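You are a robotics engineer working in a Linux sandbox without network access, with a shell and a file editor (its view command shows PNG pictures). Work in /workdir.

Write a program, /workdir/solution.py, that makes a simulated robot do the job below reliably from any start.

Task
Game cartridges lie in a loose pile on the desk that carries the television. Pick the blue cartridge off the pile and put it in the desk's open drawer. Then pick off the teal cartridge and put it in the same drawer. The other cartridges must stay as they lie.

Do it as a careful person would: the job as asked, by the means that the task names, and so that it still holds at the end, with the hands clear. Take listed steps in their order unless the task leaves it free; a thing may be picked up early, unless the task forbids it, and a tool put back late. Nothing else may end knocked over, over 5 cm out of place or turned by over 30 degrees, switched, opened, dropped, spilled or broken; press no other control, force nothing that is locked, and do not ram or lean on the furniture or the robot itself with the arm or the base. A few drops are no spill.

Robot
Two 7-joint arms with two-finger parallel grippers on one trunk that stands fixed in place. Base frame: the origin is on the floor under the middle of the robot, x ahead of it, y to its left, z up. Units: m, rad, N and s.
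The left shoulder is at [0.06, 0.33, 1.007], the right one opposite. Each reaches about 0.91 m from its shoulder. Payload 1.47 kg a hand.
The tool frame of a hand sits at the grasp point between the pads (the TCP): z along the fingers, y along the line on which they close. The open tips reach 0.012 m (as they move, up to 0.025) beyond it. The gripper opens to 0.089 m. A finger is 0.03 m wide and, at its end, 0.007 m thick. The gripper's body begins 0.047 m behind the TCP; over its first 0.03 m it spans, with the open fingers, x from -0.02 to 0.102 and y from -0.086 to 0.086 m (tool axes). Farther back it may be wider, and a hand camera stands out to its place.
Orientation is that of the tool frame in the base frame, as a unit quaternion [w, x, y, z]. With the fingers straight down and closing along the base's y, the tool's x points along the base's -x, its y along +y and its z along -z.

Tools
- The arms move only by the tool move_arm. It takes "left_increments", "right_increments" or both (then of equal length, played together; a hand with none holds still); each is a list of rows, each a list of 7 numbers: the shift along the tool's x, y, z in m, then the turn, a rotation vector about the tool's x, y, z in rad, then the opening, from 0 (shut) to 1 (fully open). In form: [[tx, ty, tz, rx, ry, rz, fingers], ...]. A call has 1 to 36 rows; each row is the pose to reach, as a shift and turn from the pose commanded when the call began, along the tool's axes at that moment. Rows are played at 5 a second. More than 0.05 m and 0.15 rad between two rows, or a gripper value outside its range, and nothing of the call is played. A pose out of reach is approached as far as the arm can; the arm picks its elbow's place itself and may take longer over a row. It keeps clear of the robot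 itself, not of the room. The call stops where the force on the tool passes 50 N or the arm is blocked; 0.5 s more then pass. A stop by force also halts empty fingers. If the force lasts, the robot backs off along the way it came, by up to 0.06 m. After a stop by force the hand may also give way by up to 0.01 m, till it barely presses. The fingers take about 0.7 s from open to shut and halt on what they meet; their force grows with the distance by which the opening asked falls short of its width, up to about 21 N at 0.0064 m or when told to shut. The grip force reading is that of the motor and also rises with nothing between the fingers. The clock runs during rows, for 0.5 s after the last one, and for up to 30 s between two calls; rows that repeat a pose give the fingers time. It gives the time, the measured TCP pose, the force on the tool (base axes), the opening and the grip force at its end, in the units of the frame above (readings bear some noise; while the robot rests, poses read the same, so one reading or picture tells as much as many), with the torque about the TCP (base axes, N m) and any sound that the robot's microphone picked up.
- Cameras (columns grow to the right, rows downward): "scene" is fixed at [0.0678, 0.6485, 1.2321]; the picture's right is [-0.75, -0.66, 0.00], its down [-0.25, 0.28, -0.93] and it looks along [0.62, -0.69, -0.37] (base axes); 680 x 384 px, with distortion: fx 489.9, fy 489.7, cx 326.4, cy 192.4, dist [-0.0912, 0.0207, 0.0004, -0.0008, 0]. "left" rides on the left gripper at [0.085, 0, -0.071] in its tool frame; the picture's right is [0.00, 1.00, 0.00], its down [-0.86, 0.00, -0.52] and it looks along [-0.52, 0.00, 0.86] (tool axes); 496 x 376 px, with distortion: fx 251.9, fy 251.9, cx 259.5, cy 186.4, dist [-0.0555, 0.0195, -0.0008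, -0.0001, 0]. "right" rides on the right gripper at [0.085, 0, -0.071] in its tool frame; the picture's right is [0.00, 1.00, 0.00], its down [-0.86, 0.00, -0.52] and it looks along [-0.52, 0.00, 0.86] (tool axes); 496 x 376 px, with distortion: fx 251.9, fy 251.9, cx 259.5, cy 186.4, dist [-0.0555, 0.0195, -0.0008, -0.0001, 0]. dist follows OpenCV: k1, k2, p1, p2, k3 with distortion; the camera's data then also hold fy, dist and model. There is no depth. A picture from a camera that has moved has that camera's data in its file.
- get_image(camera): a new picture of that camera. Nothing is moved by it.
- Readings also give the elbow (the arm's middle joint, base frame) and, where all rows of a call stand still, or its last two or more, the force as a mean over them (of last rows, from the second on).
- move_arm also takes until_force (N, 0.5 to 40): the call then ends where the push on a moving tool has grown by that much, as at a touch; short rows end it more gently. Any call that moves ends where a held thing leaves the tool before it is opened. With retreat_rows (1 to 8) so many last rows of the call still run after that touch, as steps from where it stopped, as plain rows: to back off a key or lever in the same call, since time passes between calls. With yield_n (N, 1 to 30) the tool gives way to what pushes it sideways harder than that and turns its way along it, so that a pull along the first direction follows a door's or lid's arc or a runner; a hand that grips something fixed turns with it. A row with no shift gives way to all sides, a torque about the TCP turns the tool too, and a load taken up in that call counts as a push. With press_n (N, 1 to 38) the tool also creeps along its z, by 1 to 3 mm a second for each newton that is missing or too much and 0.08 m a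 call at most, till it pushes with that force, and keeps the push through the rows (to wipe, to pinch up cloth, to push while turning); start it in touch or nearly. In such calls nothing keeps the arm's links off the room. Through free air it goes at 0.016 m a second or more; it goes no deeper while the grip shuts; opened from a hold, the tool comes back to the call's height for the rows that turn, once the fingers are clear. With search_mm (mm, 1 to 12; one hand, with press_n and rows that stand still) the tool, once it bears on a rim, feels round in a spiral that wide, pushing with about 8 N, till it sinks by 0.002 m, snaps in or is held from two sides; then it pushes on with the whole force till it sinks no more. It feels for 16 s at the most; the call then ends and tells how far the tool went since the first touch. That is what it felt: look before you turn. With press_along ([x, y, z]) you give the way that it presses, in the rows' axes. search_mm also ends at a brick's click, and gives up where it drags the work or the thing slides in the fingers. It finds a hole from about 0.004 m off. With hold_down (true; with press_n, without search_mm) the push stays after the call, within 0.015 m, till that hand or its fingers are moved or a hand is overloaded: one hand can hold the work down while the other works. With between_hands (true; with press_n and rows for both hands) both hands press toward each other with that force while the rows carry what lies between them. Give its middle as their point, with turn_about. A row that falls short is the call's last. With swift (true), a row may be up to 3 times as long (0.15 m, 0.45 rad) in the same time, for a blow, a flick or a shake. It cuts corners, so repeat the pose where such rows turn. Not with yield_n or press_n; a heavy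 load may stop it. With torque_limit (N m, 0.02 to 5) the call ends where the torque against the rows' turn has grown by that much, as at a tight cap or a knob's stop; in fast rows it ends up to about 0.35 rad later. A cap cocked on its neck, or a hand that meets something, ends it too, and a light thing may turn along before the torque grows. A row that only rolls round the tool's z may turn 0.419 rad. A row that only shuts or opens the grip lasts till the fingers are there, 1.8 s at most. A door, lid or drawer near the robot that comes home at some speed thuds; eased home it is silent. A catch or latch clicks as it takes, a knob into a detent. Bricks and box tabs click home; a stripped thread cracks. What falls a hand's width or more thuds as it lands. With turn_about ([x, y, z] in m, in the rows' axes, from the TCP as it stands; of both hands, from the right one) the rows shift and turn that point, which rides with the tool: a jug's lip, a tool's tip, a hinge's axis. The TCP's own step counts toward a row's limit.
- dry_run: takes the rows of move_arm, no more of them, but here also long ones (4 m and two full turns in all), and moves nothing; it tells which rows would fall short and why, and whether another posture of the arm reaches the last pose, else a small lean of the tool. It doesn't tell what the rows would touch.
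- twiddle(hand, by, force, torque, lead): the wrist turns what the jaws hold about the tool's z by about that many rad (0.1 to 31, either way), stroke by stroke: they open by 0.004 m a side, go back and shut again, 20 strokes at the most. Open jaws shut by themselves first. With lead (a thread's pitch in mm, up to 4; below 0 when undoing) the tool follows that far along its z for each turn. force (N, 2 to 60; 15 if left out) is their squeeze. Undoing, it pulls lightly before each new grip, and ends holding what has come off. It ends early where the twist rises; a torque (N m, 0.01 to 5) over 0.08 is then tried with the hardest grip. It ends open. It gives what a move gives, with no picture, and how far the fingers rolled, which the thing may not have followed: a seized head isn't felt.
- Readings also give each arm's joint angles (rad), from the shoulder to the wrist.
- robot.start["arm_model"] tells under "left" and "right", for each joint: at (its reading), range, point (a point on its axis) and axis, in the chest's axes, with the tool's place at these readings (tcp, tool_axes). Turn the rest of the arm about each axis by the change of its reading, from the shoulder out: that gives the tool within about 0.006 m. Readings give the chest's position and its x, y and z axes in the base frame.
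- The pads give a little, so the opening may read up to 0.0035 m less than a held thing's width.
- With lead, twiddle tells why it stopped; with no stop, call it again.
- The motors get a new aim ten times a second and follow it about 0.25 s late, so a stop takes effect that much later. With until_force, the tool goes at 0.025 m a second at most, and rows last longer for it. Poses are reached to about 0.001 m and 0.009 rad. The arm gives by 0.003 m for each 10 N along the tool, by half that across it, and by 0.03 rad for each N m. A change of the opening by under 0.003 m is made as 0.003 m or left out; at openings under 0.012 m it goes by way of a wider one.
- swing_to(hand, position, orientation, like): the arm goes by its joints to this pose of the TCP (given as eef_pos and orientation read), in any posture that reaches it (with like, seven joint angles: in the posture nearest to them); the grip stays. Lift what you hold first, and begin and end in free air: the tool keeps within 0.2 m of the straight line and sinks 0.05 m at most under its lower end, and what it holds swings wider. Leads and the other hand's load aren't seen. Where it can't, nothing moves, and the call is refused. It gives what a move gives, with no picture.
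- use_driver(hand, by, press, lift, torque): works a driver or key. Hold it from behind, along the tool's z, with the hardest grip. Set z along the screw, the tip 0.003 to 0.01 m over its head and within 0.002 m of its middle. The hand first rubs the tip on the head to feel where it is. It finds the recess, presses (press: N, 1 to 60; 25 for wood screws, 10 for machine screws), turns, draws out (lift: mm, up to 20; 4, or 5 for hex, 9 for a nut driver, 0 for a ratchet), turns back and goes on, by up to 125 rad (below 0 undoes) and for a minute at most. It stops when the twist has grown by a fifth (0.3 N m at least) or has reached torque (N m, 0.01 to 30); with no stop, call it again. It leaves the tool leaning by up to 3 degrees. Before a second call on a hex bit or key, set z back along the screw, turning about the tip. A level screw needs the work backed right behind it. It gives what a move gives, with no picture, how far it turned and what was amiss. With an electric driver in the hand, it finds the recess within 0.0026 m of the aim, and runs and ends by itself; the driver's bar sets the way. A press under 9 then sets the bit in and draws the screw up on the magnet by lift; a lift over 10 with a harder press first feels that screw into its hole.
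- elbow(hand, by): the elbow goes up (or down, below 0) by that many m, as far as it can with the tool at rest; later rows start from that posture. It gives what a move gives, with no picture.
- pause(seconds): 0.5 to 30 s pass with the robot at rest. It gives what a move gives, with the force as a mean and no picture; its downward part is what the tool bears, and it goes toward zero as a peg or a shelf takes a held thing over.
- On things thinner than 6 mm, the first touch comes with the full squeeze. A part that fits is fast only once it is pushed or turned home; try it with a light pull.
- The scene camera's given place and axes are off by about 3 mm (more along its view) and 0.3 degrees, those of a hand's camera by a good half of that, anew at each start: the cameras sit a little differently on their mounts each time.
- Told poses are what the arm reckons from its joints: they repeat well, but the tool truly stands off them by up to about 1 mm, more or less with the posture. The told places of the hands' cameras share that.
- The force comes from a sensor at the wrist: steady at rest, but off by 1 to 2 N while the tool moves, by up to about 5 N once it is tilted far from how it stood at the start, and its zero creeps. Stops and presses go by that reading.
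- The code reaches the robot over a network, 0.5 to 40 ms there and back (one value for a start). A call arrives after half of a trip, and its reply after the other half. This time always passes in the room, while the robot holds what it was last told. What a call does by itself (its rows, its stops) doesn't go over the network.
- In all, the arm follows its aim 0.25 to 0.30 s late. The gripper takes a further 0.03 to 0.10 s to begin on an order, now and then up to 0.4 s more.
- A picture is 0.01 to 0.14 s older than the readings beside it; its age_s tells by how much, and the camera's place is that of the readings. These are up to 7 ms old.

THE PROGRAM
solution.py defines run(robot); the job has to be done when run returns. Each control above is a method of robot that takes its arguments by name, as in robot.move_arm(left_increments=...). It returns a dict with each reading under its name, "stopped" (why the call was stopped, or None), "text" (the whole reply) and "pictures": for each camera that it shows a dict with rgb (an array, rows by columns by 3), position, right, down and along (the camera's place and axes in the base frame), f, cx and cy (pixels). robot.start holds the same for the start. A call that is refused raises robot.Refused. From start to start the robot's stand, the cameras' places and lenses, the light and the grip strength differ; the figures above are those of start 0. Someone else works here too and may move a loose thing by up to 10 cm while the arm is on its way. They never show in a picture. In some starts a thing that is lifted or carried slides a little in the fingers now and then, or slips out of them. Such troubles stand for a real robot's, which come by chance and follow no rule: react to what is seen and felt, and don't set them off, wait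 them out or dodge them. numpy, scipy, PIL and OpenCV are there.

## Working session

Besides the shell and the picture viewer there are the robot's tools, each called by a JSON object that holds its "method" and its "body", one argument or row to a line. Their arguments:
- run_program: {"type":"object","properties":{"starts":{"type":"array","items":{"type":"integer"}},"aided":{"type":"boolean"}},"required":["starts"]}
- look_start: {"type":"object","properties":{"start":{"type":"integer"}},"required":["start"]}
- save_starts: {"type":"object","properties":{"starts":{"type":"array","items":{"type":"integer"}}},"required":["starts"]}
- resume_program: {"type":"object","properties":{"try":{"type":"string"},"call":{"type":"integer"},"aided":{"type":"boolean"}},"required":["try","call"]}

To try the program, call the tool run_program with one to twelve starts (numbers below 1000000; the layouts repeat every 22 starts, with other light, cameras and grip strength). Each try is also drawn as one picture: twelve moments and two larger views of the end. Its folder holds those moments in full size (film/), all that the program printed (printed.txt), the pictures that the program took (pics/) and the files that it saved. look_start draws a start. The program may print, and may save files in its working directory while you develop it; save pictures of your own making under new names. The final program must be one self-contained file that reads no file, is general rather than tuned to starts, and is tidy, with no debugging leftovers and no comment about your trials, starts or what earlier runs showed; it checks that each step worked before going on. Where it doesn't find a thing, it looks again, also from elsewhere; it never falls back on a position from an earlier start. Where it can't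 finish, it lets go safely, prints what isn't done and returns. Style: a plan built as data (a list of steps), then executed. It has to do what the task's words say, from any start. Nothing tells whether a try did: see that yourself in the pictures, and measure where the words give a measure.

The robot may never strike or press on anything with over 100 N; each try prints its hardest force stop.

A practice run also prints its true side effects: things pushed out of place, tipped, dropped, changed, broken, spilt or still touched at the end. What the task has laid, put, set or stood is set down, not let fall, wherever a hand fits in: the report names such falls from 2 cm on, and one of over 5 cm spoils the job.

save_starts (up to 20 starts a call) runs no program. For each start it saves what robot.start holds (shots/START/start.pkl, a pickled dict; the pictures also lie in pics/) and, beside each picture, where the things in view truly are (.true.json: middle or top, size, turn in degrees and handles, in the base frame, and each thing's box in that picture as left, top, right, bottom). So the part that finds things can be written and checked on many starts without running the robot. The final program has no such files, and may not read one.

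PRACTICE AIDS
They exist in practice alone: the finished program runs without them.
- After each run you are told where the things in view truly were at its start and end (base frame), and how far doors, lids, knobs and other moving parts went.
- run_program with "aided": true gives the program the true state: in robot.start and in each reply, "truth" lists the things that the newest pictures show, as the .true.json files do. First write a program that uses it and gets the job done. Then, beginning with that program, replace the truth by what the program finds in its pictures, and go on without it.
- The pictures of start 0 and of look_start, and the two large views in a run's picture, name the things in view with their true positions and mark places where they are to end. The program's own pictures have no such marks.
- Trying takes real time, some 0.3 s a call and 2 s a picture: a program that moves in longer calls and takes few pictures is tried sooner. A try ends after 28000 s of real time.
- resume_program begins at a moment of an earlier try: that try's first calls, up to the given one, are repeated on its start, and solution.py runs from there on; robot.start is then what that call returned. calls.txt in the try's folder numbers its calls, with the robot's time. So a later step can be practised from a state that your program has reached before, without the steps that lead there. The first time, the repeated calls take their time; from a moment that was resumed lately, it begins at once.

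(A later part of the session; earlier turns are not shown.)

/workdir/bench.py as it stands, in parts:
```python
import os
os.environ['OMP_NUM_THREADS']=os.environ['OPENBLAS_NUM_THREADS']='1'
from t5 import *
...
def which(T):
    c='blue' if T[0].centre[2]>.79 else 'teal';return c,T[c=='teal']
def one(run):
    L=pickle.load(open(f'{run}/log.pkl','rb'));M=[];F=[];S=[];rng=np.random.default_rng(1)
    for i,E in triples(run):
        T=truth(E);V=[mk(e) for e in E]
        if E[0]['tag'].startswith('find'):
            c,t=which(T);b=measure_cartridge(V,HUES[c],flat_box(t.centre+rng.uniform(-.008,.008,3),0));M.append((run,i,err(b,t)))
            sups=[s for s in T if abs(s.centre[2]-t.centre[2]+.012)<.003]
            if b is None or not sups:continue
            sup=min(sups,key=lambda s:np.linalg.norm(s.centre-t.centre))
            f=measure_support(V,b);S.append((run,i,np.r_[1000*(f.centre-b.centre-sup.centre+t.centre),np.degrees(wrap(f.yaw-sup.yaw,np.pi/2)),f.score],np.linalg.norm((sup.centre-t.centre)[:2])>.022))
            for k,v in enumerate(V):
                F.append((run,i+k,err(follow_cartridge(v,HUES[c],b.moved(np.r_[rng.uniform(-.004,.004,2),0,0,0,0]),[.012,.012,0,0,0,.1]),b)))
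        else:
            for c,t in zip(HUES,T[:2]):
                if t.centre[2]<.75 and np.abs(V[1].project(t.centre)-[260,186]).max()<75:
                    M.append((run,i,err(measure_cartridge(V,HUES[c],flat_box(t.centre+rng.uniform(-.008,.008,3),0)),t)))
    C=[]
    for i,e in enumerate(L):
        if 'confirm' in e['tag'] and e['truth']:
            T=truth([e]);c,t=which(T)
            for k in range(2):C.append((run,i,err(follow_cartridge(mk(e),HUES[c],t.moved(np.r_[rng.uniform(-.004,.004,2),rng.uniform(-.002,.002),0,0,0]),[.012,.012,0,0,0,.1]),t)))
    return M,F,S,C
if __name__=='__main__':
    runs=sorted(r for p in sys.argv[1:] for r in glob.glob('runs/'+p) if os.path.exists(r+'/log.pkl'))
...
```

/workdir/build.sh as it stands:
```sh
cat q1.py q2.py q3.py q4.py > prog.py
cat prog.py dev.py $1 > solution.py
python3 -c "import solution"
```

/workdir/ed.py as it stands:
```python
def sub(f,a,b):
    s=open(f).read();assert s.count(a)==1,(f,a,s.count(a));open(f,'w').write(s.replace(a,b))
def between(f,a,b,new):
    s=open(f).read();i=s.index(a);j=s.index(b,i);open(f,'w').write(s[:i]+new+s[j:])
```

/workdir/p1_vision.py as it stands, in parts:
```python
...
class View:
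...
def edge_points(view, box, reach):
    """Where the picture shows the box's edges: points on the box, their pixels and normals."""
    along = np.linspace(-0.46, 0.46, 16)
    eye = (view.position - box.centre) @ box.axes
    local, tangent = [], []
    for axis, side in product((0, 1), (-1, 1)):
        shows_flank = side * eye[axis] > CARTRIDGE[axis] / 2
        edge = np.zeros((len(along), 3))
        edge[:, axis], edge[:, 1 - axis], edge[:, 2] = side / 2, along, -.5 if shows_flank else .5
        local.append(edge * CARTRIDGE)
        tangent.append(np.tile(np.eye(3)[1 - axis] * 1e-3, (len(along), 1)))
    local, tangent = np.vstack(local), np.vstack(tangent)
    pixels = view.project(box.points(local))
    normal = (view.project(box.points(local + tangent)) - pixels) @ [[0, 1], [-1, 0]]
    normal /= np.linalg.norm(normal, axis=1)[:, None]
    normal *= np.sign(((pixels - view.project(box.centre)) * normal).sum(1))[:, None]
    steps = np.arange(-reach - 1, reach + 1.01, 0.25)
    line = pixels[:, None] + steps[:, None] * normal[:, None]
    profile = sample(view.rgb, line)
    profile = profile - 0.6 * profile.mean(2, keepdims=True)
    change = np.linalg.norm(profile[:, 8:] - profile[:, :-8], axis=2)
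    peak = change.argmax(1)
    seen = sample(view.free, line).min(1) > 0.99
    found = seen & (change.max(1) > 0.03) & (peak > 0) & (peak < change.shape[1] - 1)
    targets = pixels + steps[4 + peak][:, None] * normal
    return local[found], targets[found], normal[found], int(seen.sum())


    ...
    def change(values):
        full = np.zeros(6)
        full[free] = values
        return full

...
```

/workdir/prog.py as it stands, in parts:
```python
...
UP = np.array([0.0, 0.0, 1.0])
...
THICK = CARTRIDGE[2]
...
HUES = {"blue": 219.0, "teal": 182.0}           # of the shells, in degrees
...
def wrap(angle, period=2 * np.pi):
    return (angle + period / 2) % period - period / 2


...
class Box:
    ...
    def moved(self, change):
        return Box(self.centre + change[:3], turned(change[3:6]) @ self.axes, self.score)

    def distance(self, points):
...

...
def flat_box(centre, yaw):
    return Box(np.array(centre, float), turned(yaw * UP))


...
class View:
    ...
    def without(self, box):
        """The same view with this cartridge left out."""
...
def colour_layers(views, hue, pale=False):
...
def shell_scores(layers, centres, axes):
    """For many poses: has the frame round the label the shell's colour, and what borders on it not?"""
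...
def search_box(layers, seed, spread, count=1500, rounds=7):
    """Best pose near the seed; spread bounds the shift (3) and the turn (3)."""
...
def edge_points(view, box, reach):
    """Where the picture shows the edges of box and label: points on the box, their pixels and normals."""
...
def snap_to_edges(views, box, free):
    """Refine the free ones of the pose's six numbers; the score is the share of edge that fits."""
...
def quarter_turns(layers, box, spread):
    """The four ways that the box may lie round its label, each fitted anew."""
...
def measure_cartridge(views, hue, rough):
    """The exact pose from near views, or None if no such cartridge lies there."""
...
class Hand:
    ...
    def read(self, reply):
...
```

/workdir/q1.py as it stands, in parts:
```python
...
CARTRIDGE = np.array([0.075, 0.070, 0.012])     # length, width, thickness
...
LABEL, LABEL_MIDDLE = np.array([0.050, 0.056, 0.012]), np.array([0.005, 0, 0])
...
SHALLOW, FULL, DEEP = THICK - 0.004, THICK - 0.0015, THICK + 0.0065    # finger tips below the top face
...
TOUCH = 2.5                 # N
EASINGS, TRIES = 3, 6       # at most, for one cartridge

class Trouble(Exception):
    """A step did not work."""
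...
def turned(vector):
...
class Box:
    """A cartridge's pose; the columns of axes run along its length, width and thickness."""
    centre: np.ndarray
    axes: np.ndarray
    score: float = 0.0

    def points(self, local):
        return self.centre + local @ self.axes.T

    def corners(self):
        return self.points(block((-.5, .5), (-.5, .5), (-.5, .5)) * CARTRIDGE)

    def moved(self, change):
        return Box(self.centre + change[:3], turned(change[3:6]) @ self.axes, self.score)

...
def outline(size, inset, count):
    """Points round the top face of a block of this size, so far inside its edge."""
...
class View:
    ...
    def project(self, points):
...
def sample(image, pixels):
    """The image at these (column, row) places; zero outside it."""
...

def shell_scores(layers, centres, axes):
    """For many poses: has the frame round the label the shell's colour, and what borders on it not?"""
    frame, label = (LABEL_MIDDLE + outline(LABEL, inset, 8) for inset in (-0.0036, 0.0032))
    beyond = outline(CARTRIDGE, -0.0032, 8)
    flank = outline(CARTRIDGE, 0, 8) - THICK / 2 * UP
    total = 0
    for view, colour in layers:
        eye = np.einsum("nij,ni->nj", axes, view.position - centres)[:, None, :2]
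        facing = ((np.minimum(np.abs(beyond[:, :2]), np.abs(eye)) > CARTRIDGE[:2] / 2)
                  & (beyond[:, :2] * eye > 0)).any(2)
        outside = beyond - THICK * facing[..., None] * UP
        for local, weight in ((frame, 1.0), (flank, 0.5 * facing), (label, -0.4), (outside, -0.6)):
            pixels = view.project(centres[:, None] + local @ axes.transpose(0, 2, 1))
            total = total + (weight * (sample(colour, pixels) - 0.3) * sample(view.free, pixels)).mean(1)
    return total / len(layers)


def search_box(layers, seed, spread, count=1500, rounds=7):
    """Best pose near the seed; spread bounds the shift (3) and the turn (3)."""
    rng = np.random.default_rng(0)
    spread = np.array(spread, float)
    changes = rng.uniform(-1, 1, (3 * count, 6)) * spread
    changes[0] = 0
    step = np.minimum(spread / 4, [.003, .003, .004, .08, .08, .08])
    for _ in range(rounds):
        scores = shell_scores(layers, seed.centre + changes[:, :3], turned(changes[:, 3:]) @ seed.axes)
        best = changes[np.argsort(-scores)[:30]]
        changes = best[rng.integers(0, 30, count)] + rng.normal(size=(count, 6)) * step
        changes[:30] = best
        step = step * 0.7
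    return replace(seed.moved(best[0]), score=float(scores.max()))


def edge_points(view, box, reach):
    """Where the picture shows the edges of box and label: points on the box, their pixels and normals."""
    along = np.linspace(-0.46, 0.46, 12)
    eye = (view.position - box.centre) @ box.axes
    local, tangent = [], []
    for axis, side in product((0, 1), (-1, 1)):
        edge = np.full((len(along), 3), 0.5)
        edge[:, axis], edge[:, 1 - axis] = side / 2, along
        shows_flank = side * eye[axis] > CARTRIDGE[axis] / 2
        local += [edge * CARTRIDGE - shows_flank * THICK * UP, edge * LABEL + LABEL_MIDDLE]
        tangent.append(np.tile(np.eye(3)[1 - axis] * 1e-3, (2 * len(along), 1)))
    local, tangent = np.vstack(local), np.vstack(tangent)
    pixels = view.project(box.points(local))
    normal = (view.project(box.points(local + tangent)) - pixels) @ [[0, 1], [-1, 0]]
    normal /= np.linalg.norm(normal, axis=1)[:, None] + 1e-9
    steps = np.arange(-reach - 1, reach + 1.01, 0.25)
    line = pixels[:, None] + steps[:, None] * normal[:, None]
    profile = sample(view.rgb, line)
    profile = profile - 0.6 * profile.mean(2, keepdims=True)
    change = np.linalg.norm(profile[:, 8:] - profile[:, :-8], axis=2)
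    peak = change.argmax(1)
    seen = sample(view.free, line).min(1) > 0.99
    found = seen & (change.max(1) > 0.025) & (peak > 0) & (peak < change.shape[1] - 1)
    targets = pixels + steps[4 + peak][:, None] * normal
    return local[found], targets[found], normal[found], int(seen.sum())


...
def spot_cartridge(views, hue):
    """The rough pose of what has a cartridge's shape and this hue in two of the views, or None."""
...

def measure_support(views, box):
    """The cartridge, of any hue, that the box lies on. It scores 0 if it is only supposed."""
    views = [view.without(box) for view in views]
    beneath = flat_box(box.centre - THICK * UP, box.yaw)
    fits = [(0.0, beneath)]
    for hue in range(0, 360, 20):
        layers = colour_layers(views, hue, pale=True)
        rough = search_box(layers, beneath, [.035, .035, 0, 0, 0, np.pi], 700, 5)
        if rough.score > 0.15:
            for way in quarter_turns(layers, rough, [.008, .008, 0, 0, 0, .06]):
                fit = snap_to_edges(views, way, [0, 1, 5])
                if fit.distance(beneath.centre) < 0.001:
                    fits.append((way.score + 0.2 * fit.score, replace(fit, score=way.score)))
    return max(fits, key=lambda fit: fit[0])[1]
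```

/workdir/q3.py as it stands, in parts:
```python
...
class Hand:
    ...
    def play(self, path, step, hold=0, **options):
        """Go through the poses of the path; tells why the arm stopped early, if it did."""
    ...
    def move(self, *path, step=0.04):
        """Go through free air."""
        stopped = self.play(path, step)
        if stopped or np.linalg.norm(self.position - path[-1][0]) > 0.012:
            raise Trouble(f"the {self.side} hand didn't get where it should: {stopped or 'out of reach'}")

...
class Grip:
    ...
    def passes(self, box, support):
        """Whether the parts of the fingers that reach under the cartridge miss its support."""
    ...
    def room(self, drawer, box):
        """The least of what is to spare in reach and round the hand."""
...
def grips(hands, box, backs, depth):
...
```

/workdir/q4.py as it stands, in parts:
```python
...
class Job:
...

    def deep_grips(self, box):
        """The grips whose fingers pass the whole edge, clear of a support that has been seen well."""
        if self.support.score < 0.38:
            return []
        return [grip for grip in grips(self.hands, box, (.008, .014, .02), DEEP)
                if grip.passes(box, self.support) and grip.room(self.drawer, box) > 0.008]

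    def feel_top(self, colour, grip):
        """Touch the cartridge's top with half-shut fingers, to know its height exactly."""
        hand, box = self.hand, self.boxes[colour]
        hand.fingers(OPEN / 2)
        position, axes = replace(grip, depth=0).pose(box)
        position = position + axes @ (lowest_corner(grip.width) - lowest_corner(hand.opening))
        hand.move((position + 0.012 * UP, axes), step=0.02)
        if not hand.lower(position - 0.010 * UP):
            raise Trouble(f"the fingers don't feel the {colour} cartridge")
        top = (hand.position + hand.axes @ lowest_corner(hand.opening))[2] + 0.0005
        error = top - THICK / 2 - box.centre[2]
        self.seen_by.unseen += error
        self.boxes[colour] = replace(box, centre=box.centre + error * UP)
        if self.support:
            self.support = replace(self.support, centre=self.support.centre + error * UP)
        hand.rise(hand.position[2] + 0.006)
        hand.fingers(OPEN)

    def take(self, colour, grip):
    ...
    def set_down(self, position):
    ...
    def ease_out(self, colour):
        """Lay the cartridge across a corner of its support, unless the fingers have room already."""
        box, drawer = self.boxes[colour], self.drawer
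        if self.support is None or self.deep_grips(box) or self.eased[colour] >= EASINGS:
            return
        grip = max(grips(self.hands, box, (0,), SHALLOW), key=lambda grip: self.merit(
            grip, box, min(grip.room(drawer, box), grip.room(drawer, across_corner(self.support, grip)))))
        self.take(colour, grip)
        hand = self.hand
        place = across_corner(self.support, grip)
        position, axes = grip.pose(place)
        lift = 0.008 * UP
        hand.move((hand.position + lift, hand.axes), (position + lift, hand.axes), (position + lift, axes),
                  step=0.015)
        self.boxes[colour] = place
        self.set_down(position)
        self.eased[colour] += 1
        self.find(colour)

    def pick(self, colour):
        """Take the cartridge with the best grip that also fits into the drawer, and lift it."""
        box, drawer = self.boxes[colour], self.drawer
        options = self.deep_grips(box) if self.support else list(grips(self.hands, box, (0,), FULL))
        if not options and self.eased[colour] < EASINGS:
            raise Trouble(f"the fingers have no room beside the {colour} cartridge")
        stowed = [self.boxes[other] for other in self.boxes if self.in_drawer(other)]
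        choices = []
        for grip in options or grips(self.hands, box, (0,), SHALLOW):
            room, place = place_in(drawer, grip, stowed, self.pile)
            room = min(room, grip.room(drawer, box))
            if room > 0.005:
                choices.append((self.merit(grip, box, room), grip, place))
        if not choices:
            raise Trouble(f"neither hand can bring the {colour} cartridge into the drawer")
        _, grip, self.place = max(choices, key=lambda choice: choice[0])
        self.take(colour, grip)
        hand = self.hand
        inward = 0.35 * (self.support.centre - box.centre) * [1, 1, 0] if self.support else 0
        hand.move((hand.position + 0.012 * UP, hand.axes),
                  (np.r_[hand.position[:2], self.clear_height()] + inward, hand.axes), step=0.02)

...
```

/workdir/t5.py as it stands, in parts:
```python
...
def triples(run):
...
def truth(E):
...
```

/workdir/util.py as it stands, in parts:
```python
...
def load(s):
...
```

View /workdir/view/a.png

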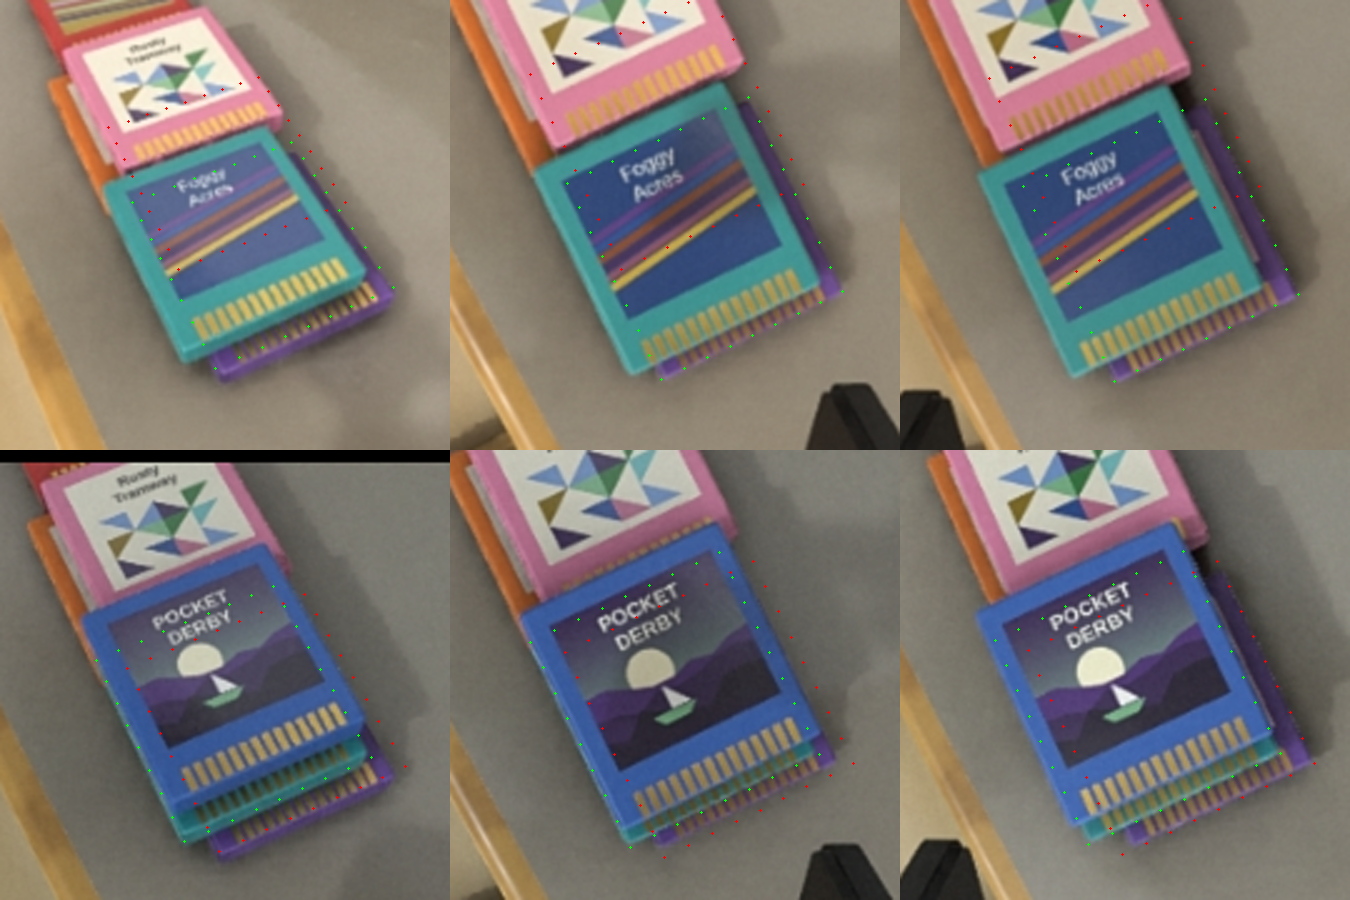

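```bash
cd /workdir && cat > sb.py <<'E'
import os
os.environ['OMP_NUM_THREADS']=os.environ['OPENBLAS_NUM_THREADS']='1'
from bench import *
import prog
def cases(run):
    f=f'{run}/sup.pkl'
    if not os.path.exists(f):
        out=[]
        for i,E in triples(run):
            if not E[0]['tag'].startswith('find'):continue
            T=truth(E);c,t=which(T);b=measure_cartridge([mk(e) for e in E],HUES[c],t)
            sups=[s for s in T if abs(s.centre[2]-t.centre[2]+.012)<.003]
            if b is None or not sups:continue
            sup=min(sups,key=lambda s:np.linalg.norm(s.centre-t.centre))
            out.append((i,E,b,sup.moved(np.r_[b.centre-t.centre,0,0,0])))
        pickle.dump(out,open(f,'wb'))
    return pickle.load(open(f,'rb'))
def one(run):
    R=[]
    for i,E,box,sup in cases(run):
        views=[mk(e).without(box) for e in E];beneath=flat_box(box.centre-THICK*UP,box.yaw);C=[]
        for hue in range(0,360,20):
            layers=colour_layers(views,hue,pale=True)
            rough=search_box(layers,beneath,[.035,.035,0,0,0,np.pi],700,5)
            if rough.score>.1:
                for way in quarter_turns(layers,rough,[.008,.008,0,0,0,.06]):
                    fit=snap_to_edges(views,way,[0,1,5])
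                    if fit.distance(beneath.centre)<.001:
                        n=sum(edge_points(v,fit,2.5)[3] for v in views)
                        C.append((hue,way.score,shell_scores(layers,fit.centre[None],fit.axes[None])[0],fit.score,n,1000*np.linalg.norm(fit.centre-sup.centre)+abs(np.degrees(wrap(fit.yaw-sup.yaw,np.pi/2)))/2))
        R.append((run,i,np.linalg.norm((sup.centre-box.centre)[:2])>.022,np.array(C)))
    return R
if __name__=='__main__':
    runs=sorted(r for p in sys.argv[1:] for r in glob.glob('runs/'+p) if os.path.exists(r+'/log.pkl'))
    R=sum(Pool().map(one,runs,1),[]);pickle.dump(R,open('cands.pkl','wb'))
E
cat > sb2.py <<'E'
import pickle,numpy as np
R=pickle.load(open('cands.pkl','rb'))
print('cands',np.mean([len(r[3]) for r in R]),'no good cand',[(r[0][5:],r[1],r[3][:,5].min().round(1)) for r in R if r[3][:,5].min()>5])
for name,f in (('s+.2e',lambda C:C[:,1]+.2*C[:,3]),('s+.5e',lambda C:C[:,1]+.5*C[:,3]),('s+e',lambda C:C[:,1]+C[:,3]),('s+2e',lambda C:C[:,1]+2*C[:,3]),('s*e',lambda C:C[:,1]*C[:,3]),('s2+e',lambda C:C[:,2]+C[:,3]),('s+e*n',lambda C:C[:,1]+C[:,3]*np.sqrt(C[:,4]/100))):
    E=[];M=[];S=[]
    for run,i,eased,C in R:
        s=f(C);k=s.argmax();E.append(C[k,5]);bad=C[:,5]>8;S.append((eased,C[k,1],C[k,3],C[k,4]))
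        M.append(s[~bad].max()-s[bad].max() if bad.any() and (~bad).any() else 1)
    S=np.array(S);print(name,'err',np.sort(E)[-5:].round(1),'margin',np.sort(M)[:5].round(2))
for k in (1,0):print('eased' if k else 'flush',[np.percentile(S[S[:,0]==k,j],[0,10,50,100]).round(2).tolist() for j in (1,2,3)])
E
time python3 sb.py '010_*' '011_*'; python3 sb2.py
```

```text
cands 56.317460317460316 no good cand []
s+.2e err [ 2.9  3.3  3.8 11.9 40.3] margin [-0.04 -0.02  0.01  0.02  0.02]
s+.5e err [2.8 2.9 3.3 3.8 3.9] margin [0.01 0.04 0.05 0.05 0.06]
s+e err [ 3.9  4.6  4.8  6.6 10. ] margin [-0.    0.05  0.06  0.1   0.11]
s+2e err [ 4.3  4.6  4.8  6.6 10. ] margin [-0.03  0.05  0.1   0.13  0.2 ]
s*e err [ 2.9  3.3  3.8  5.5 11.9] margin [-0.01  0.    0.02  0.03  0.03]
s2+e err [3.7 4.3 4.6 4.8 6.6] margin [0.01 0.03 0.06 0.08 0.09]
s+e*n err [15.8 15.9 20.7 21.3 40.3] margin [-0.2  -0.18 -0.15 -0.11 -0.09]
eased [[0.37, 0.41, 0.46, 0.55], [0.48, 0.63, 0.88, 0.98], [89.0, 92.0, 102.0, 155.0]]
flush [[0.13, 0.21, 0.31, 0.41], [0.37, 0.43, 0.7, 0.96], [23.0, 34.0, 43.0, 119.0]]
real	3m40.978s
user	7m12.837s
sys	0m2.189s
```

```bash
cd /workdir && python3 - <<'E'
import pickle,numpy as np
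R=pickle.load(open('cands.pkl','rb'))
out=[];e1=[];e2=[]
for run,i,eased,C in R:
    s=C[:,1]+.6*C[:,3];k=s.argmax();bad=C[:,5]>8
    j=np.flatnonzero(bad)[s[bad].argmax()] if bad.any() else k
    if eased:e1.append(s[k]);e2.append(s[j])
    out.append((round(s[k]-s[j],2),run[5:],i,bool(eased),C[k].round(2).tolist(),C[j].round(2).tolist()))
for o in sorted(out)[:10]:print(o)
print(np.sort(e1)[:5],np.sort(e2)[-5:])
E
```

```text
(np.float64(0.0), '011_start0', 32, True, [260.0, 0.55, 0.55, 0.77, 140.0, 0.27], [260.0, 0.54, 0.52, 0.79, 141.0, 10.03])
(np.float64(0.04), '010_start6', 11, True, [180.0, 0.48, 0.48, 0.54, 112.0, 1.57], [200.0, 0.45, 0.43, 0.51, 121.0, 12.95])
(np.float64(0.05), '011_start15', 6, False, [180.0, 0.17, 0.12, 0.8, 14.0, 3.89], [340.0, 0.13, 0.07, 0.8, 40.0, 20.74])
(np.float64(0.06), '011_start7', 11, True, [180.0, 0.41, 0.4, 0.48, 95.0, 2.89], [200.0, 0.4, 0.4, 0.39, 106.0, 12.19])
(np.float64(0.08), '011_start7', 24, True, [260.0, 0.44, 0.43, 0.64, 100.0, 1.17], [260.0, 0.42, 0.41, 0.55, 111.0, 11.96])
(np.float64(0.09), '010_start14', 25, True, [260.0, 0.48, 0.47, 0.92, 104.0, 1.14], [260.0, 0.46, 0.45, 0.8, 117.0, 12.18])
(np.float64(0.09), '011_start12', 24, True, [260.0, 0.55, 0.53, 0.85, 142.0, 0.63], [260.0, 0.54, 0.53, 0.72, 147.0, 10.45])
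(np.float64(0.09), '011_start5', 6, False, [180.0, 0.22, 0.15, 0.78, 16.0, 3.84], [260.0, 0.23, 0.05, 0.6, 56.0, 11.29])
(np.float64(0.1), '011_start4', 24, True, [260.0, 0.46, 0.44, 0.73, 102.0, 0.64], [260.0, 0.44, 0.41, 0.6, 112.0, 11.51])
(np.float64(0.11), '010_start13', 6, False, [180.0, 0.21, 0.12, 0.87, 25.0, 0.83], [240.0, 0.11, 0.11, 0.86, 14.0, 12.96])
[0.69730368 0.79945532 0.8259353  0.83549658 0.86415974] [0.94057435 0.9426736  0.96050817 0.97086031 1.01185873]
```

```bash
cd /workdir && python3 - <<'E'
from ed import *
sub('q1.py','''    """A cartridge's pose; the columns of axes run along its length, width and thickness."""
    centre: np.ndarray
    axes: np.ndarray
    score: float = 0.0
''','''    """A cartridge's pose; the columns of axes run along its length, width and thickness."""
    centre: np.ndarray
    axes: np.ndarray
    score: float = 0.0
    labelled: bool = True       # whether its label counts in a fit, or only its outline
''')
sub('q1.py','return Box(self.centre + change[:3], turned(change[3:6]) @ self.axes, self.score)','return replace(self, centre=self.centre + change[:3], axes=turned(change[3:6]) @ self.axes)')
between('q1.py','def shell_scores(','def search_box','''def shell_scores(layers, centres, axes, labelled):
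    """For many poses: has the frame round the label the shell's colour, and what borders on it not?"""
    if labelled:
        face = [(LABEL_MIDDLE + outline(LABEL, inset, 8), weight) for inset, weight in ((-.0036, 1), (.0032, -.4))]
    else:
        face = [(outline(CARTRIDGE, 0.0032, 8), 1)]
    beyond = outline(CARTRIDGE, -0.0032, 8)
    flank = outline(CARTRIDGE, 0, 8) - THICK / 2 * UP
    total = 0
    for view, colour in layers:
        eye = np.einsum("nij,ni->nj", axes, view.position - centres)[:, None, :2]
        facing = ((np.minimum(np.abs(beyond[:, :2]), np.abs(eye)) > CARTRIDGE[:2] / 2)
                  & (beyond[:, :2] * eye > 0)).any(2)
        outside = beyond - THICK * facing[..., None] * UP
        for local, weight in face + [(flank, 0.5 * facing), (outside, -0.6 if labelled else -1)]:
            pixels = view.project(centres[:, None] + local @ axes.transpose(0, 2, 1))
            total = total + (weight * (sample(colour, pixels) - 0.3) * sample(view.free, pixels)).mean(1)
    return total / len(layers)


''')
sub('q1.py','''turned(changes[:, 3:]) @ seed.axes)
''','''turned(changes[:, 3:]) @ seed.axes,
                              seed.labelled)
''')
sub('q1.py','''        local += [edge * CARTRIDGE - shows_flank * THICK * UP, edge * LABEL + LABEL_MIDDLE]
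        tangent.append(np.tile(np.eye(3)[1 - axis] * 1e-3, (2 * len(along), 1)))
''','''        lines = [edge * CARTRIDGE - shows_flank * THICK * UP] + [edge * LABEL + LABEL_MIDDLE] * box.labelled
        local += lines
        tangent += [np.tile(np.eye(3)[1 - axis] * 1e-3, (len(along), 1))] * len(lines)
''')
sub('q1.py','np.linspace(-0.46, 0.46, 12)','np.linspace(-0.46, 0.46, 16)')
s=open('q1.py').read();i=s.index('def measure_support')
open('q1.py','w').write(s[:i]+'''def measure_support(views, box):
    """The cartridge, of any hue, that the box lies on. It scores 0 if it is only supposed."""
    views = [view.without(box) for view in views]
    beneath = Box(box.centre - THICK * UP, box.axes, labelled=False)
    fits = [(0.0, beneath)]
    for hue in range(0, 360, 20):
        rough = search_box(colour_layers(views, hue, pale=True), beneath, [.035, .035, 0, 0, 0, np.pi / 2], 700)
        for quarter in (0, np.pi / 2) if rough.score > 0.22 else ():
            fit = snap_to_edges(views, replace(rough, axes=rough.axes @ turned(quarter * UP)), [0, 1, 5])
            if fit.distance(beneath.centre) < 0.001:
                fits.append((rough.score + 0.4 * fit.score, replace(fit, score=rough.score)))
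    return max(fits, key=lambda fit: fit[0])[1]
''')
between('sb.py','        views=[mk(e)','        R.append','''        views=[mk(e).without(box) for e in E];beneath=Box(box.centre-THICK*UP,box.axes,labelled=False);C=[]
        for hue in range(0,360,20):
            layers=colour_layers(views,hue,pale=True)
            rough=search_box(layers,beneath,[.035,.035,0,0,0,np.pi/2],700)
            if rough.score>.17:
                for q in (0,np.pi/2):
                    fit=snap_to_edges(views,replace(rough,axes=rough.axes@turned(q*UP)),[0,1,5])
                    if fit.distance(beneath.centre)<.001:
                        n=sum(edge_points(v,fit,2.5)[3] for v in views)
                        C.append((hue,rough.score,shell_scores(layers,fit.centre[None],fit.axes[None],False)[0],fit.score,n,1000*np.linalg.norm(fit.centre-sup.centre)+abs(np.degrees(wrap(fit.yaw-sup.yaw,np.pi/2)))/2))
''')
sub('sb2.py',"('s+.5e',lambda C:C[:,1]+.5*C[:,3])","('s+.4e',lambda C:C[:,1]+.4*C[:,3]),('s+.6e',lambda C:C[:,1]+.6*C[:,3])")
sub('sb2.py',",('s+e*n',lambda C:C[:,1]+C[:,3]*np.sqrt(C[:,4]/100))",",('s+.4e',lambda C:C[:,1]+.4*C[:,3])")
E
sh build.sh; time python3 sb.py '010_*' '011_*'; python3 sb2.py
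```

```text
cands 33.25396825396825 no good cand []
s+.2e err [ 3.8  3.9  4.2  4.6 10.4] margin [-0.01  0.02  0.03  0.03  0.06]
s+.4e err [3.8 3.8 3.9 4.2 4.6] margin [0.02 0.04 0.05 0.06 0.07]
s+.6e err [3.8 3.8 3.9 4.2 4.6] margin [0.03 0.04 0.06 0.11 0.14]
s+e err [3.4 3.8 3.8 4.2 4.8] margin [0.07 0.08 0.09 0.18 0.18]
s+2e err [3.4 3.8 3.8 4.5 4.8] margin [0.19 0.21 0.24 0.25 0.25]
s*e err [3.8 3.8 3.9 4.2 4.6] margin [0.01 0.02 0.03 0.03 0.04]
s2+e err [3.4 3.4 4.5 4.8 5.5] margin [0.02 0.05 0.1  0.14 0.14]
s+.4e err [3.8 3.8 3.9 4.2 4.6] margin [0.02 0.04 0.05 0.06 0.07]
eased [[0.45, 0.46, 0.51, 0.57], [0.58, 0.69, 0.91, 0.99], [75.0, 77.0, 84.5, 107.0]]
flush [[0.18, 0.27, 0.35, 0.46], [0.66, 0.74, 0.89, 1.0], [17.0, 18.0, 37.0, 64.0]]
real	1m21.249s
user	2m36.935s
sys	0m0.461s
```

```bash
cd /workdir && python3 - <<'E'
from ed import *
sub('q1.py','if rough.score > 0.22 else ():','if rough.score > 0.16 else ():')
sub('q1.py','rough.score + 0.4 * fit.score','rough.score + fit.score')
sub('q1.py','EASINGS, TRIES = 3, 6 ','EASINGS, TRIES = 4, 8 ')
sub('q3.py','''        """Go through free air."""
        stopped = self.play(path, step)
''','''        """Go through free air, and let the arm settle."""
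        stopped = self.play(path, step, hold=2)
''')
between('q4.py','    def deep_grips(self, box):','    def feel_top','''    def deep_grips(self, colour):
        """The grips whose fingers pass the whole edge, clear of a support that has come well into view."""
        box = self.boxes[colour]
        if not self.eased[colour] or self.support.score < 0.4:
            return []
        return [grip for grip in grips(self.hands, box, (.008, .014, .02), DEEP)
                if grip.passes(box, self.support) and grip.room(self.drawer, box) > 0.008]

''')
sub('q4.py','or self.deep_grips(box) or','or self.deep_grips(colour) or')
sub('q4.py','options = self.deep_grips(box) if','options = self.deep_grips(colour) if')
sub('q4.py','''        self.set_down(position)
        self.eased[colour] += 1
''','''        self.set_down(position)
''')
sub('q4.py','''        self.take(colour, grip)
        hand = self.hand
        place = across''','''        self.take(colour, grip)
        self.eased[colour] += 1
        hand = self.hand
        place = across''')
sub('q4.py','''        self.seen_by.unseen += error
''','''        if abs(error) > 0.009:
            raise Trouble(f"the {colour} cartridge isn't at the height at which it was seen")
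        self.seen_by.unseen += error
''')
sub('q4.py','''hand.move((position + 0.012 * UP, axes), step=0.02)''','''hand.move((position + 0.014 * UP, axes), step=0.02)''')
sub('q4.py','''        """Lay the cartridge across a corner of its support, unless the fingers have room already."""''','''        """Lay the cartridge across a corner of its support, till the fingers have room beside it."""''')
E
sh build.sh; cat > t13.py <<'E'
from bench import *
def one(s):
    st=pickle.load(open(f'shots/{s}/start.pkl','rb'))
    return s
def two(run):
    L=pickle.load(open(f'{run}/log.pkl','rb'));E=[e for e in L if 'survey' in e['tag']][:3];T=truth(E);V=[mk(e) for e in E];out=[]
    for vs in (V,V[1:],V[:2]):
        b=spot_cartridge(vs,HUES['blue']);out.append(None if b is None else (int(1000*np.linalg.norm(b.centre-T[0].centre)),round(b.score,2)))
    return run[5:],out
if __name__=='__main__':
    for r in Pool().map(two,sorted(r for r in glob.glob('runs/01[01]_*'))):print(r)
E
time python3 t13.py
```

```text
('010_start10', [(3, 0.74), (3, 0.74), (11, 0.66)])
('010_start13', [(6, 0.72), (7, 0.69), (6, 0.72)])
('010_start14', [(5, 0.7), (5, 0.7), (11, 0.68)])
('010_start5', [(4, 0.69), (4, 0.69), (10, 0.67)])
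('010_start6', [(14, 0.71), (3, 0.71), (14, 0.71)])
('010_start8', [(2, 0.76), (2, 0.76), (4, 0.76)])
('011_start0', [(6, 0.68), (3, 0.64), (6, 0.68)])
('011_start1', [(2, 0.8), (2, 0.8), (2, 0.73)])
('011_start12', [(21, 0.72), (4, 0.7), (4, 0.72)])
('011_start13', [(5, 0.72), (6, 0.7), (5, 0.72)])
('011_start15', [(5, 0.75), (2, 0.68), (5, 0.75)])
('011_start4', [(4, 0.78), (1, 0.72), (4, 0.78)])
('011_start5', [(3, 0.71), (3, 0.71), (10, 0.68)])
('011_start7', [(3, 0.75), (3, 0.75), (15, 0.61)])
real	0m10.176s
user	0m17.917s
sys	0m0.650s
```

{"method": "run_program", "body": {
  "starts": [0,20,21,22,23,24,25,26,27,28],
  "aided": true
}}

```text
start 0: the program ran to its end; ended at 203 s after 125 calls; force stops 0; side effects: none; picture: runs/012_start0/film.png
truly, at the start (base frame, m): game cartridge middle [0.843, -0.055, 0.83], turned -45.0 degrees; near maple desk drawer compartment top [0.804, 0.156, 0.678], turned -132.0 degrees; game cartridge middle [0.838, -0.06, 0.818], turned -45.0 degrees; game cartridge middle [0.9, -0.012, 0.818], turned -45.0 degrees
truly, at the end (base frame, m): game cartridge middle [0.875, 0.251, 0.684], turned -62.0 degrees; near maple desk drawer compartment top [0.804, 0.156, 0.678], turned -132.0 degrees; game cartridge middle [0.772, 0.127, 0.684], turned -65.0 degrees; game cartridge middle [0.9, -0.012, 0.818], turned -45.0 degrees
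truly, parts that move: near maple desk drawer slides from 0 (shut) to 280 (open) mm: 280 at the start, 280 to 280 on the way, 280 at the end; television source button slides from 0 (shut) to 3 (open) mm: -0 at the start, -0 to -0 on the way, -0 at the end; television power button slides from 0 (shut) to 3 (open) mm: -0 at the start, -0 to -0 on the way, -0 at the end
Both cartridges lie in the drawer.

start 20: the program ran to its end; ended at 207 s after 125 calls; force stops 0; side effects: none; picture: runs/012_start20/film.png
truly, at the start (base frame, m): game cartridge middle [0.772, -0.055, 0.83], turned -45.0 degrees; near maple desk drawer compartment top [0.733, 0.157, 0.678], turned -132.0 degrees; game cartridge middle [0.768, -0.059, 0.818], turned -45.0 degrees; game cartridge middle [0.829, -0.012, 0.818], turned -45.0 degrees; near maple desk drawer middle [0.713, 0.179, 0.699], slid to 0.28 (shut 0.0, open 0.28)
truly, at the end (base frame, m): game cartridge middle [0.798, 0.268, 0.684], turned -44.0 degrees; near maple desk drawer compartment top [0.733, 0.157, 0.678], turned -132.0 degrees; game cartridge middle [0.732, 0.194, 0.684], turned -44.0 degrees; game cartridge middle [0.829, -0.012, 0.818], turned -45.0 degrees
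truly, parts that move: near maple desk drawer slides from 0 (shut) to 280 (open) mm: 280 at the start, 280 to 280 on the way, 280 at the end; television source button slides from 0 (shut) to 3 (open) mm: -0 at the start, -0 to -0 on the way, -0 at the end; television power button slides from 0 (shut) to 3 (open) mm: -0 at the start, -0 to -0 on the way, -0 at the end
Both cartridges lie in the drawer.

start 21: the program ran to its end; ended at 213 s after 125 calls; force stops 0; side effects: none; picture: runs/012_start21/film.png
truly, at the start (base frame, m): game cartridge middle [0.772, -0.055, 0.83], turned -45.0 degrees; near maple desk drawer compartment top [0.733, 0.157, 0.678], turned -132.0 degrees; game cartridge middle [0.768, -0.059, 0.818], turned -45.0 degrees; game cartridge middle [0.829, -0.012, 0.818], turned -45.0 degrees; near maple desk drawer middle [0.713, 0.179, 0.699], slid to 0.28 (shut 0.0, open 0.28)
truly, at the end (base frame, m): game cartridge middle [0.801, 0.273, 0.684], turned -44.0 degrees; near maple desk drawer compartment top [0.733, 0.157, 0.678], turned -132.0 degrees; game cartridge middle [0.741, 0.205, 0.684], turned -43.0 degrees; game cartridge middle [0.829, -0.012, 0.818], turned -45.0 degrees
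truly, parts that move: near maple desk drawer slides from 0 (shut) to 280 (open) mm: 280 at the start, 280 to 280 on the way, 280 at the end; television source button slides from 0 (shut) to 3 (open) mm: -0 at the start, -0 to -0 on the way, -0 at the end; television power button slides from 0 (shut) to 3 (open) mm: -0 at the start, -0 to -0 on the way, -0 at the end
Both cartridges lie in the drawer.

start 22: the program ran to its end; ended at 212 s after 125 calls; force stops 0; side effects: none; picture: runs/012_start22/film.png
truly, at the start (base frame, m): game cartridge middle [0.843, -0.055, 0.83], turned -45.0 degrees; near maple desk drawer compartment top [0.804, 0.157, 0.678], turned -132.0 degrees; game cartridge middle [0.838, -0.059, 0.818], turned -45.0 degrees; game cartridge middle [0.9, -0.012, 0.818], turned -45.0 degrees
truly, at the end (base frame, m): game cartridge middle [0.87, 0.254, 0.684], turned -52.0 degrees; near maple desk drawer compartment top [0.804, 0.157, 0.678], turned -132.0 degrees; game cartridge middle [0.796, 0.185, 0.684], turned -43.0 degrees; game cartridge middle [0.9, -0.012, 0.818], turned -45.0 degrees
truly, parts that move: near maple desk drawer slides from 0 (shut) to 280 (open) mm: 280 at the start, 280 to 280 on the way, 280 at the end; television source button slides from 0 (shut) to 3 (open) mm: -0 at the start, -0 to -0 on the way, -0 at the end; television power button slides from 0 (shut) to 3 (open) mm: -0 at the start, -0 to -0 on the way, -0 at the end
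Both cartridges lie in the drawer.

start 23: the program ran to its end; ended at 242 s after 145 calls; force stops 0; side effects: none; picture: runs/012_start23/film.png
truly, at the start (base frame, m): game cartridge middle [0.737, -0.019, 0.83], turned -45.0 degrees; near maple desk drawer compartment top [0.698, 0.192, 0.678], turned -132.0 degrees; game cartridge middle [0.732, -0.024, 0.818], turned -45.0 degrees; game cartridge middle [0.794, 0.023, 0.818], turned -45.0 degrees; near maple desk drawer middle [0.677, 0.214, 0.699], slid to 0.28 (shut 0.0, open 0.28); game cartridge middle [0.734, -0.037, 0.806], turned -45.0 degrees; game cartridge middle [0.785, 0.029, 0.806], turned -45.0 degrees
truly, at the end (base frame, m): game cartridge middle [0.761, 0.313, 0.684], turned -41.0 degrees; near maple desk drawer compartment top [0.698, 0.192, 0.678], turned -132.0 degrees; game cartridge middle [0.7, 0.245, 0.684], turned -41.0 degrees; game cartridge middle [0.794, 0.024, 0.818], turned -45.0 degrees; alarm clock hour button middle [0.492, -0.725, 0.938], slid to -0.0 (shut 0.0, open 0.003); alarm clock minute button middle [0.463, -0.753, 0.938], slid to -0.0 (shut 0.0, open 0.003)
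truly, parts that move: near maple desk drawer slides from 0 (shut) to 280 (open) mm: 280 at the start, 280 to 280 on the way, 280 at the end; alarm clock hour button slides from 0 (shut) to 3 (open) mm: -0 at the start, -0 to -0 on the way, -0 at the end; alarm clock minute button slides from 0 (shut) to 3 (open) mm: -0 at the start, -0 to -0 on the way, -0 at the end; television source button slides from 0 (shut) to 3 (open) mm: -0 at the start, -0 to -0 on the way, -0 at the end; television power button slides from 0 (shut) to 3 (open) mm: -0 at the start, -0 to -0 on the way, -0 at the end
Could not pick the teal cartridge off the pile: the cartridge is no longer between the fingers.
Both cartridges lie in the drawer.

start 24: the program ran to its end; ended at 208 s after 125 calls; force stops 0; side effects: none; picture: runs/012_start24/film.png
truly, at the start (base frame, m): game cartridge middle [0.772, -0.055, 0.83], turned -45.0 degrees; near maple desk drawer compartment top [0.733, 0.157, 0.678], turned -132.0 degrees; game cartridge middle [0.768, -0.059, 0.818], turned -45.0 degrees; game cartridge middle [0.829, -0.012, 0.818], turned -45.0 degrees; game cartridge middle [0.769, -0.072, 0.806], turned -45.0 degrees
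truly, at the end (base frame, m): game cartridge middle [0.798, 0.268, 0.684], turned -44.0 degrees; near maple desk drawer compartment top [0.733, 0.157, 0.678], turned -132.0 degrees; game cartridge middle [0.736, 0.2, 0.684], turned -44.0 degrees; game cartridge middle [0.83, -0.012, 0.818], turned -45.0 degrees
truly, parts that move: near maple desk drawer slides from 0 (shut) to 280 (open) mm: 280 at the start, 280 to 280 on the way, 280 at the end; television source button slides from 0 (shut) to 3 (open) mm: -0 at the start, -0 to -0 on the way, -0 at the end; television power button slides from 0 (shut) to 3 (open) mm: -0 at the start, -0 to -0 on the way, -0 at the end
Both cartridges lie in the drawer.

start 25: the program ran to its end; ended at 206 s after 125 calls; force stops 0; side effects: none; picture: runs/012_start25/film.png
truly, at the start (base frame, m): game cartridge middle [0.843, -0.055, 0.83], turned -45.0 degrees; near maple desk drawer compartment top [0.804, 0.157, 0.678], turned -132.0 degrees; game cartridge middle [0.838, -0.059, 0.818], turned -45.0 degrees; game cartridge middle [0.9, -0.012, 0.818], turned -45.0 degrees
truly, at the end (base frame, m): game cartridge middle [0.871, 0.258, 0.684], turned -52.0 degrees; near maple desk drawer compartment top [0.804, 0.157, 0.678], turned -132.0 degrees; game cartridge middle [0.798, 0.191, 0.684], turned -42.0 degrees; game cartridge middle [0.9, -0.012, 0.818], turned -45.0 degrees
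truly, parts that move: near maple desk drawer slides from 0 (shut) to 280 (open) mm: 280 at the start, 280 to 280 on the way, 280 at the end; television source button slides from 0 (shut) to 3 (open) mm: -0 at the start, -0 to -0 on the way, -0 at the end; television power button slides from 0 (shut) to 3 (open) mm: -0 at the start, -0 to -0 on the way, -0 at the end
Both cartridges lie in the drawer.

start 26: the program ran to its end; ended at 211 s after 125 calls; force stops 0; side effects: none; picture: runs/012_start26/film.png
truly, at the start (base frame, m): game cartridge middle [0.737, -0.02, 0.83], turned -45.0 degrees; near maple desk drawer compartment top [0.698, 0.192, 0.678], turned -132.0 degrees; game cartridge middle [0.732, -0.024, 0.818], turned -45.0 degrees; game cartridge middle [0.794, 0.023, 0.818], turned -45.0 degrees; game cartridge middle [0.734, -0.037, 0.806], turned -45.0 degrees; near maple desk drawer middle [0.677, 0.214, 0.699], slid to 0.28 (shut 0.0, open 0.28); game cartridge middle [0.785, 0.029, 0.806], turned -45.0 degrees
truly, at the end (base frame, m): game cartridge middle [0.761, 0.309, 0.684], turned -41.0 degrees; near maple desk drawer compartment top [0.698, 0.192, 0.678], turned -132.0 degrees; game cartridge middle [0.7, 0.242, 0.684], turned -41.0 degrees; game cartridge middle [0.794, 0.023, 0.818], turned -45.0 degrees
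truly, parts that move: near maple desk drawer slides from 0 (shut) to 280 (open) mm: 280 at the start, 280 to 280 on the way, 280 at the end; television source button slides from 0 (shut) to 3 (open) mm: -0 at the start, -0 to -0 on the way, -0 at the end; television power button slides from 0 (shut) to 3 (open) mm: -0 at the start, -0 to -0 on the way, -0 at the end
Both cartridges lie in the drawer.

start 27: the program ran to its end; ended at 209 s after 125 calls; force stops 0; side effects: none; picture: runs/012_start27/film.png
truly, at the start (base frame, m): game cartridge middle [0.772, -0.055, 0.83], turned -45.0 degrees; near maple desk drawer compartment top [0.734, 0.156, 0.678], turned -132.0 degrees; game cartridge middle [0.768, -0.06, 0.818], turned -45.0 degrees; game cartridge middle [0.829, -0.012, 0.818], turned -45.0 degrees; near maple desk drawer middle [0.713, 0.178, 0.699], slid to 0.28 (shut 0.0, open 0.28)
truly, at the end (base frame, m): game cartridge middle [0.801, 0.265, 0.684], turned -44.0 degrees; near maple desk drawer compartment top [0.734, 0.156, 0.678], turned -132.0 degrees; game cartridge middle [0.735, 0.19, 0.684], turned -44.0 degrees; game cartridge middle [0.829, -0.012, 0.818], turned -45.0 degrees
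truly, parts that move: near maple desk drawer slides from 0 (shut) to 280 (open) mm: 280 at the start, 280 to 280 on the way, 280 at the end; television source button slides from 0 (shut) to 3 (open) mm: -0 at the start, -0 to -0 on the way, -0 at the end; television power button slides from 0 (shut) to 3 (open) mm: -0 at the start, -0 to -0 on the way, -0 at the end
Both cartridges lie in the drawer.

start 28: the program ran to its end; ended at 208 s after 125 calls; force stops 0; side effects: none; picture: runs/012_start28/film.png
truly, at the start (base frame, m): game cartridge middle [0.843, -0.055, 0.83], turned -45.0 degrees; near maple desk drawer compartment top [0.804, 0.157, 0.678], turned -132.0 degrees; game cartridge middle [0.838, -0.059, 0.818], turned -45.0 degrees; game cartridge middle [0.9, -0.012, 0.818], turned -45.0 degrees
truly, at the end (base frame, m): game cartridge middle [0.879, 0.264, 0.684], turned -53.0 degrees; near maple desk drawer compartment top [0.804, 0.157, 0.678], turned -132.0 degrees; game cartridge middle [0.804, 0.196, 0.684], turned -42.0 degrees; game cartridge middle [0.9, -0.012, 0.818], turned -45.0 degrees
truly, parts that move: near maple desk drawer slides from 0 (shut) to 280 (open) mm: 280 at the start, 280 to 280 on the way, 280 at the end; television source button slides from 0 (shut) to 3 (open) mm: -0 at the start, -0 to -0 on the way, -0 at the end; television power button slides from 0 (shut) to 3 (open) mm: -0 at the start, -0 to -0 on the way, -0 at the end
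Both cartridges lie in the drawer.
```

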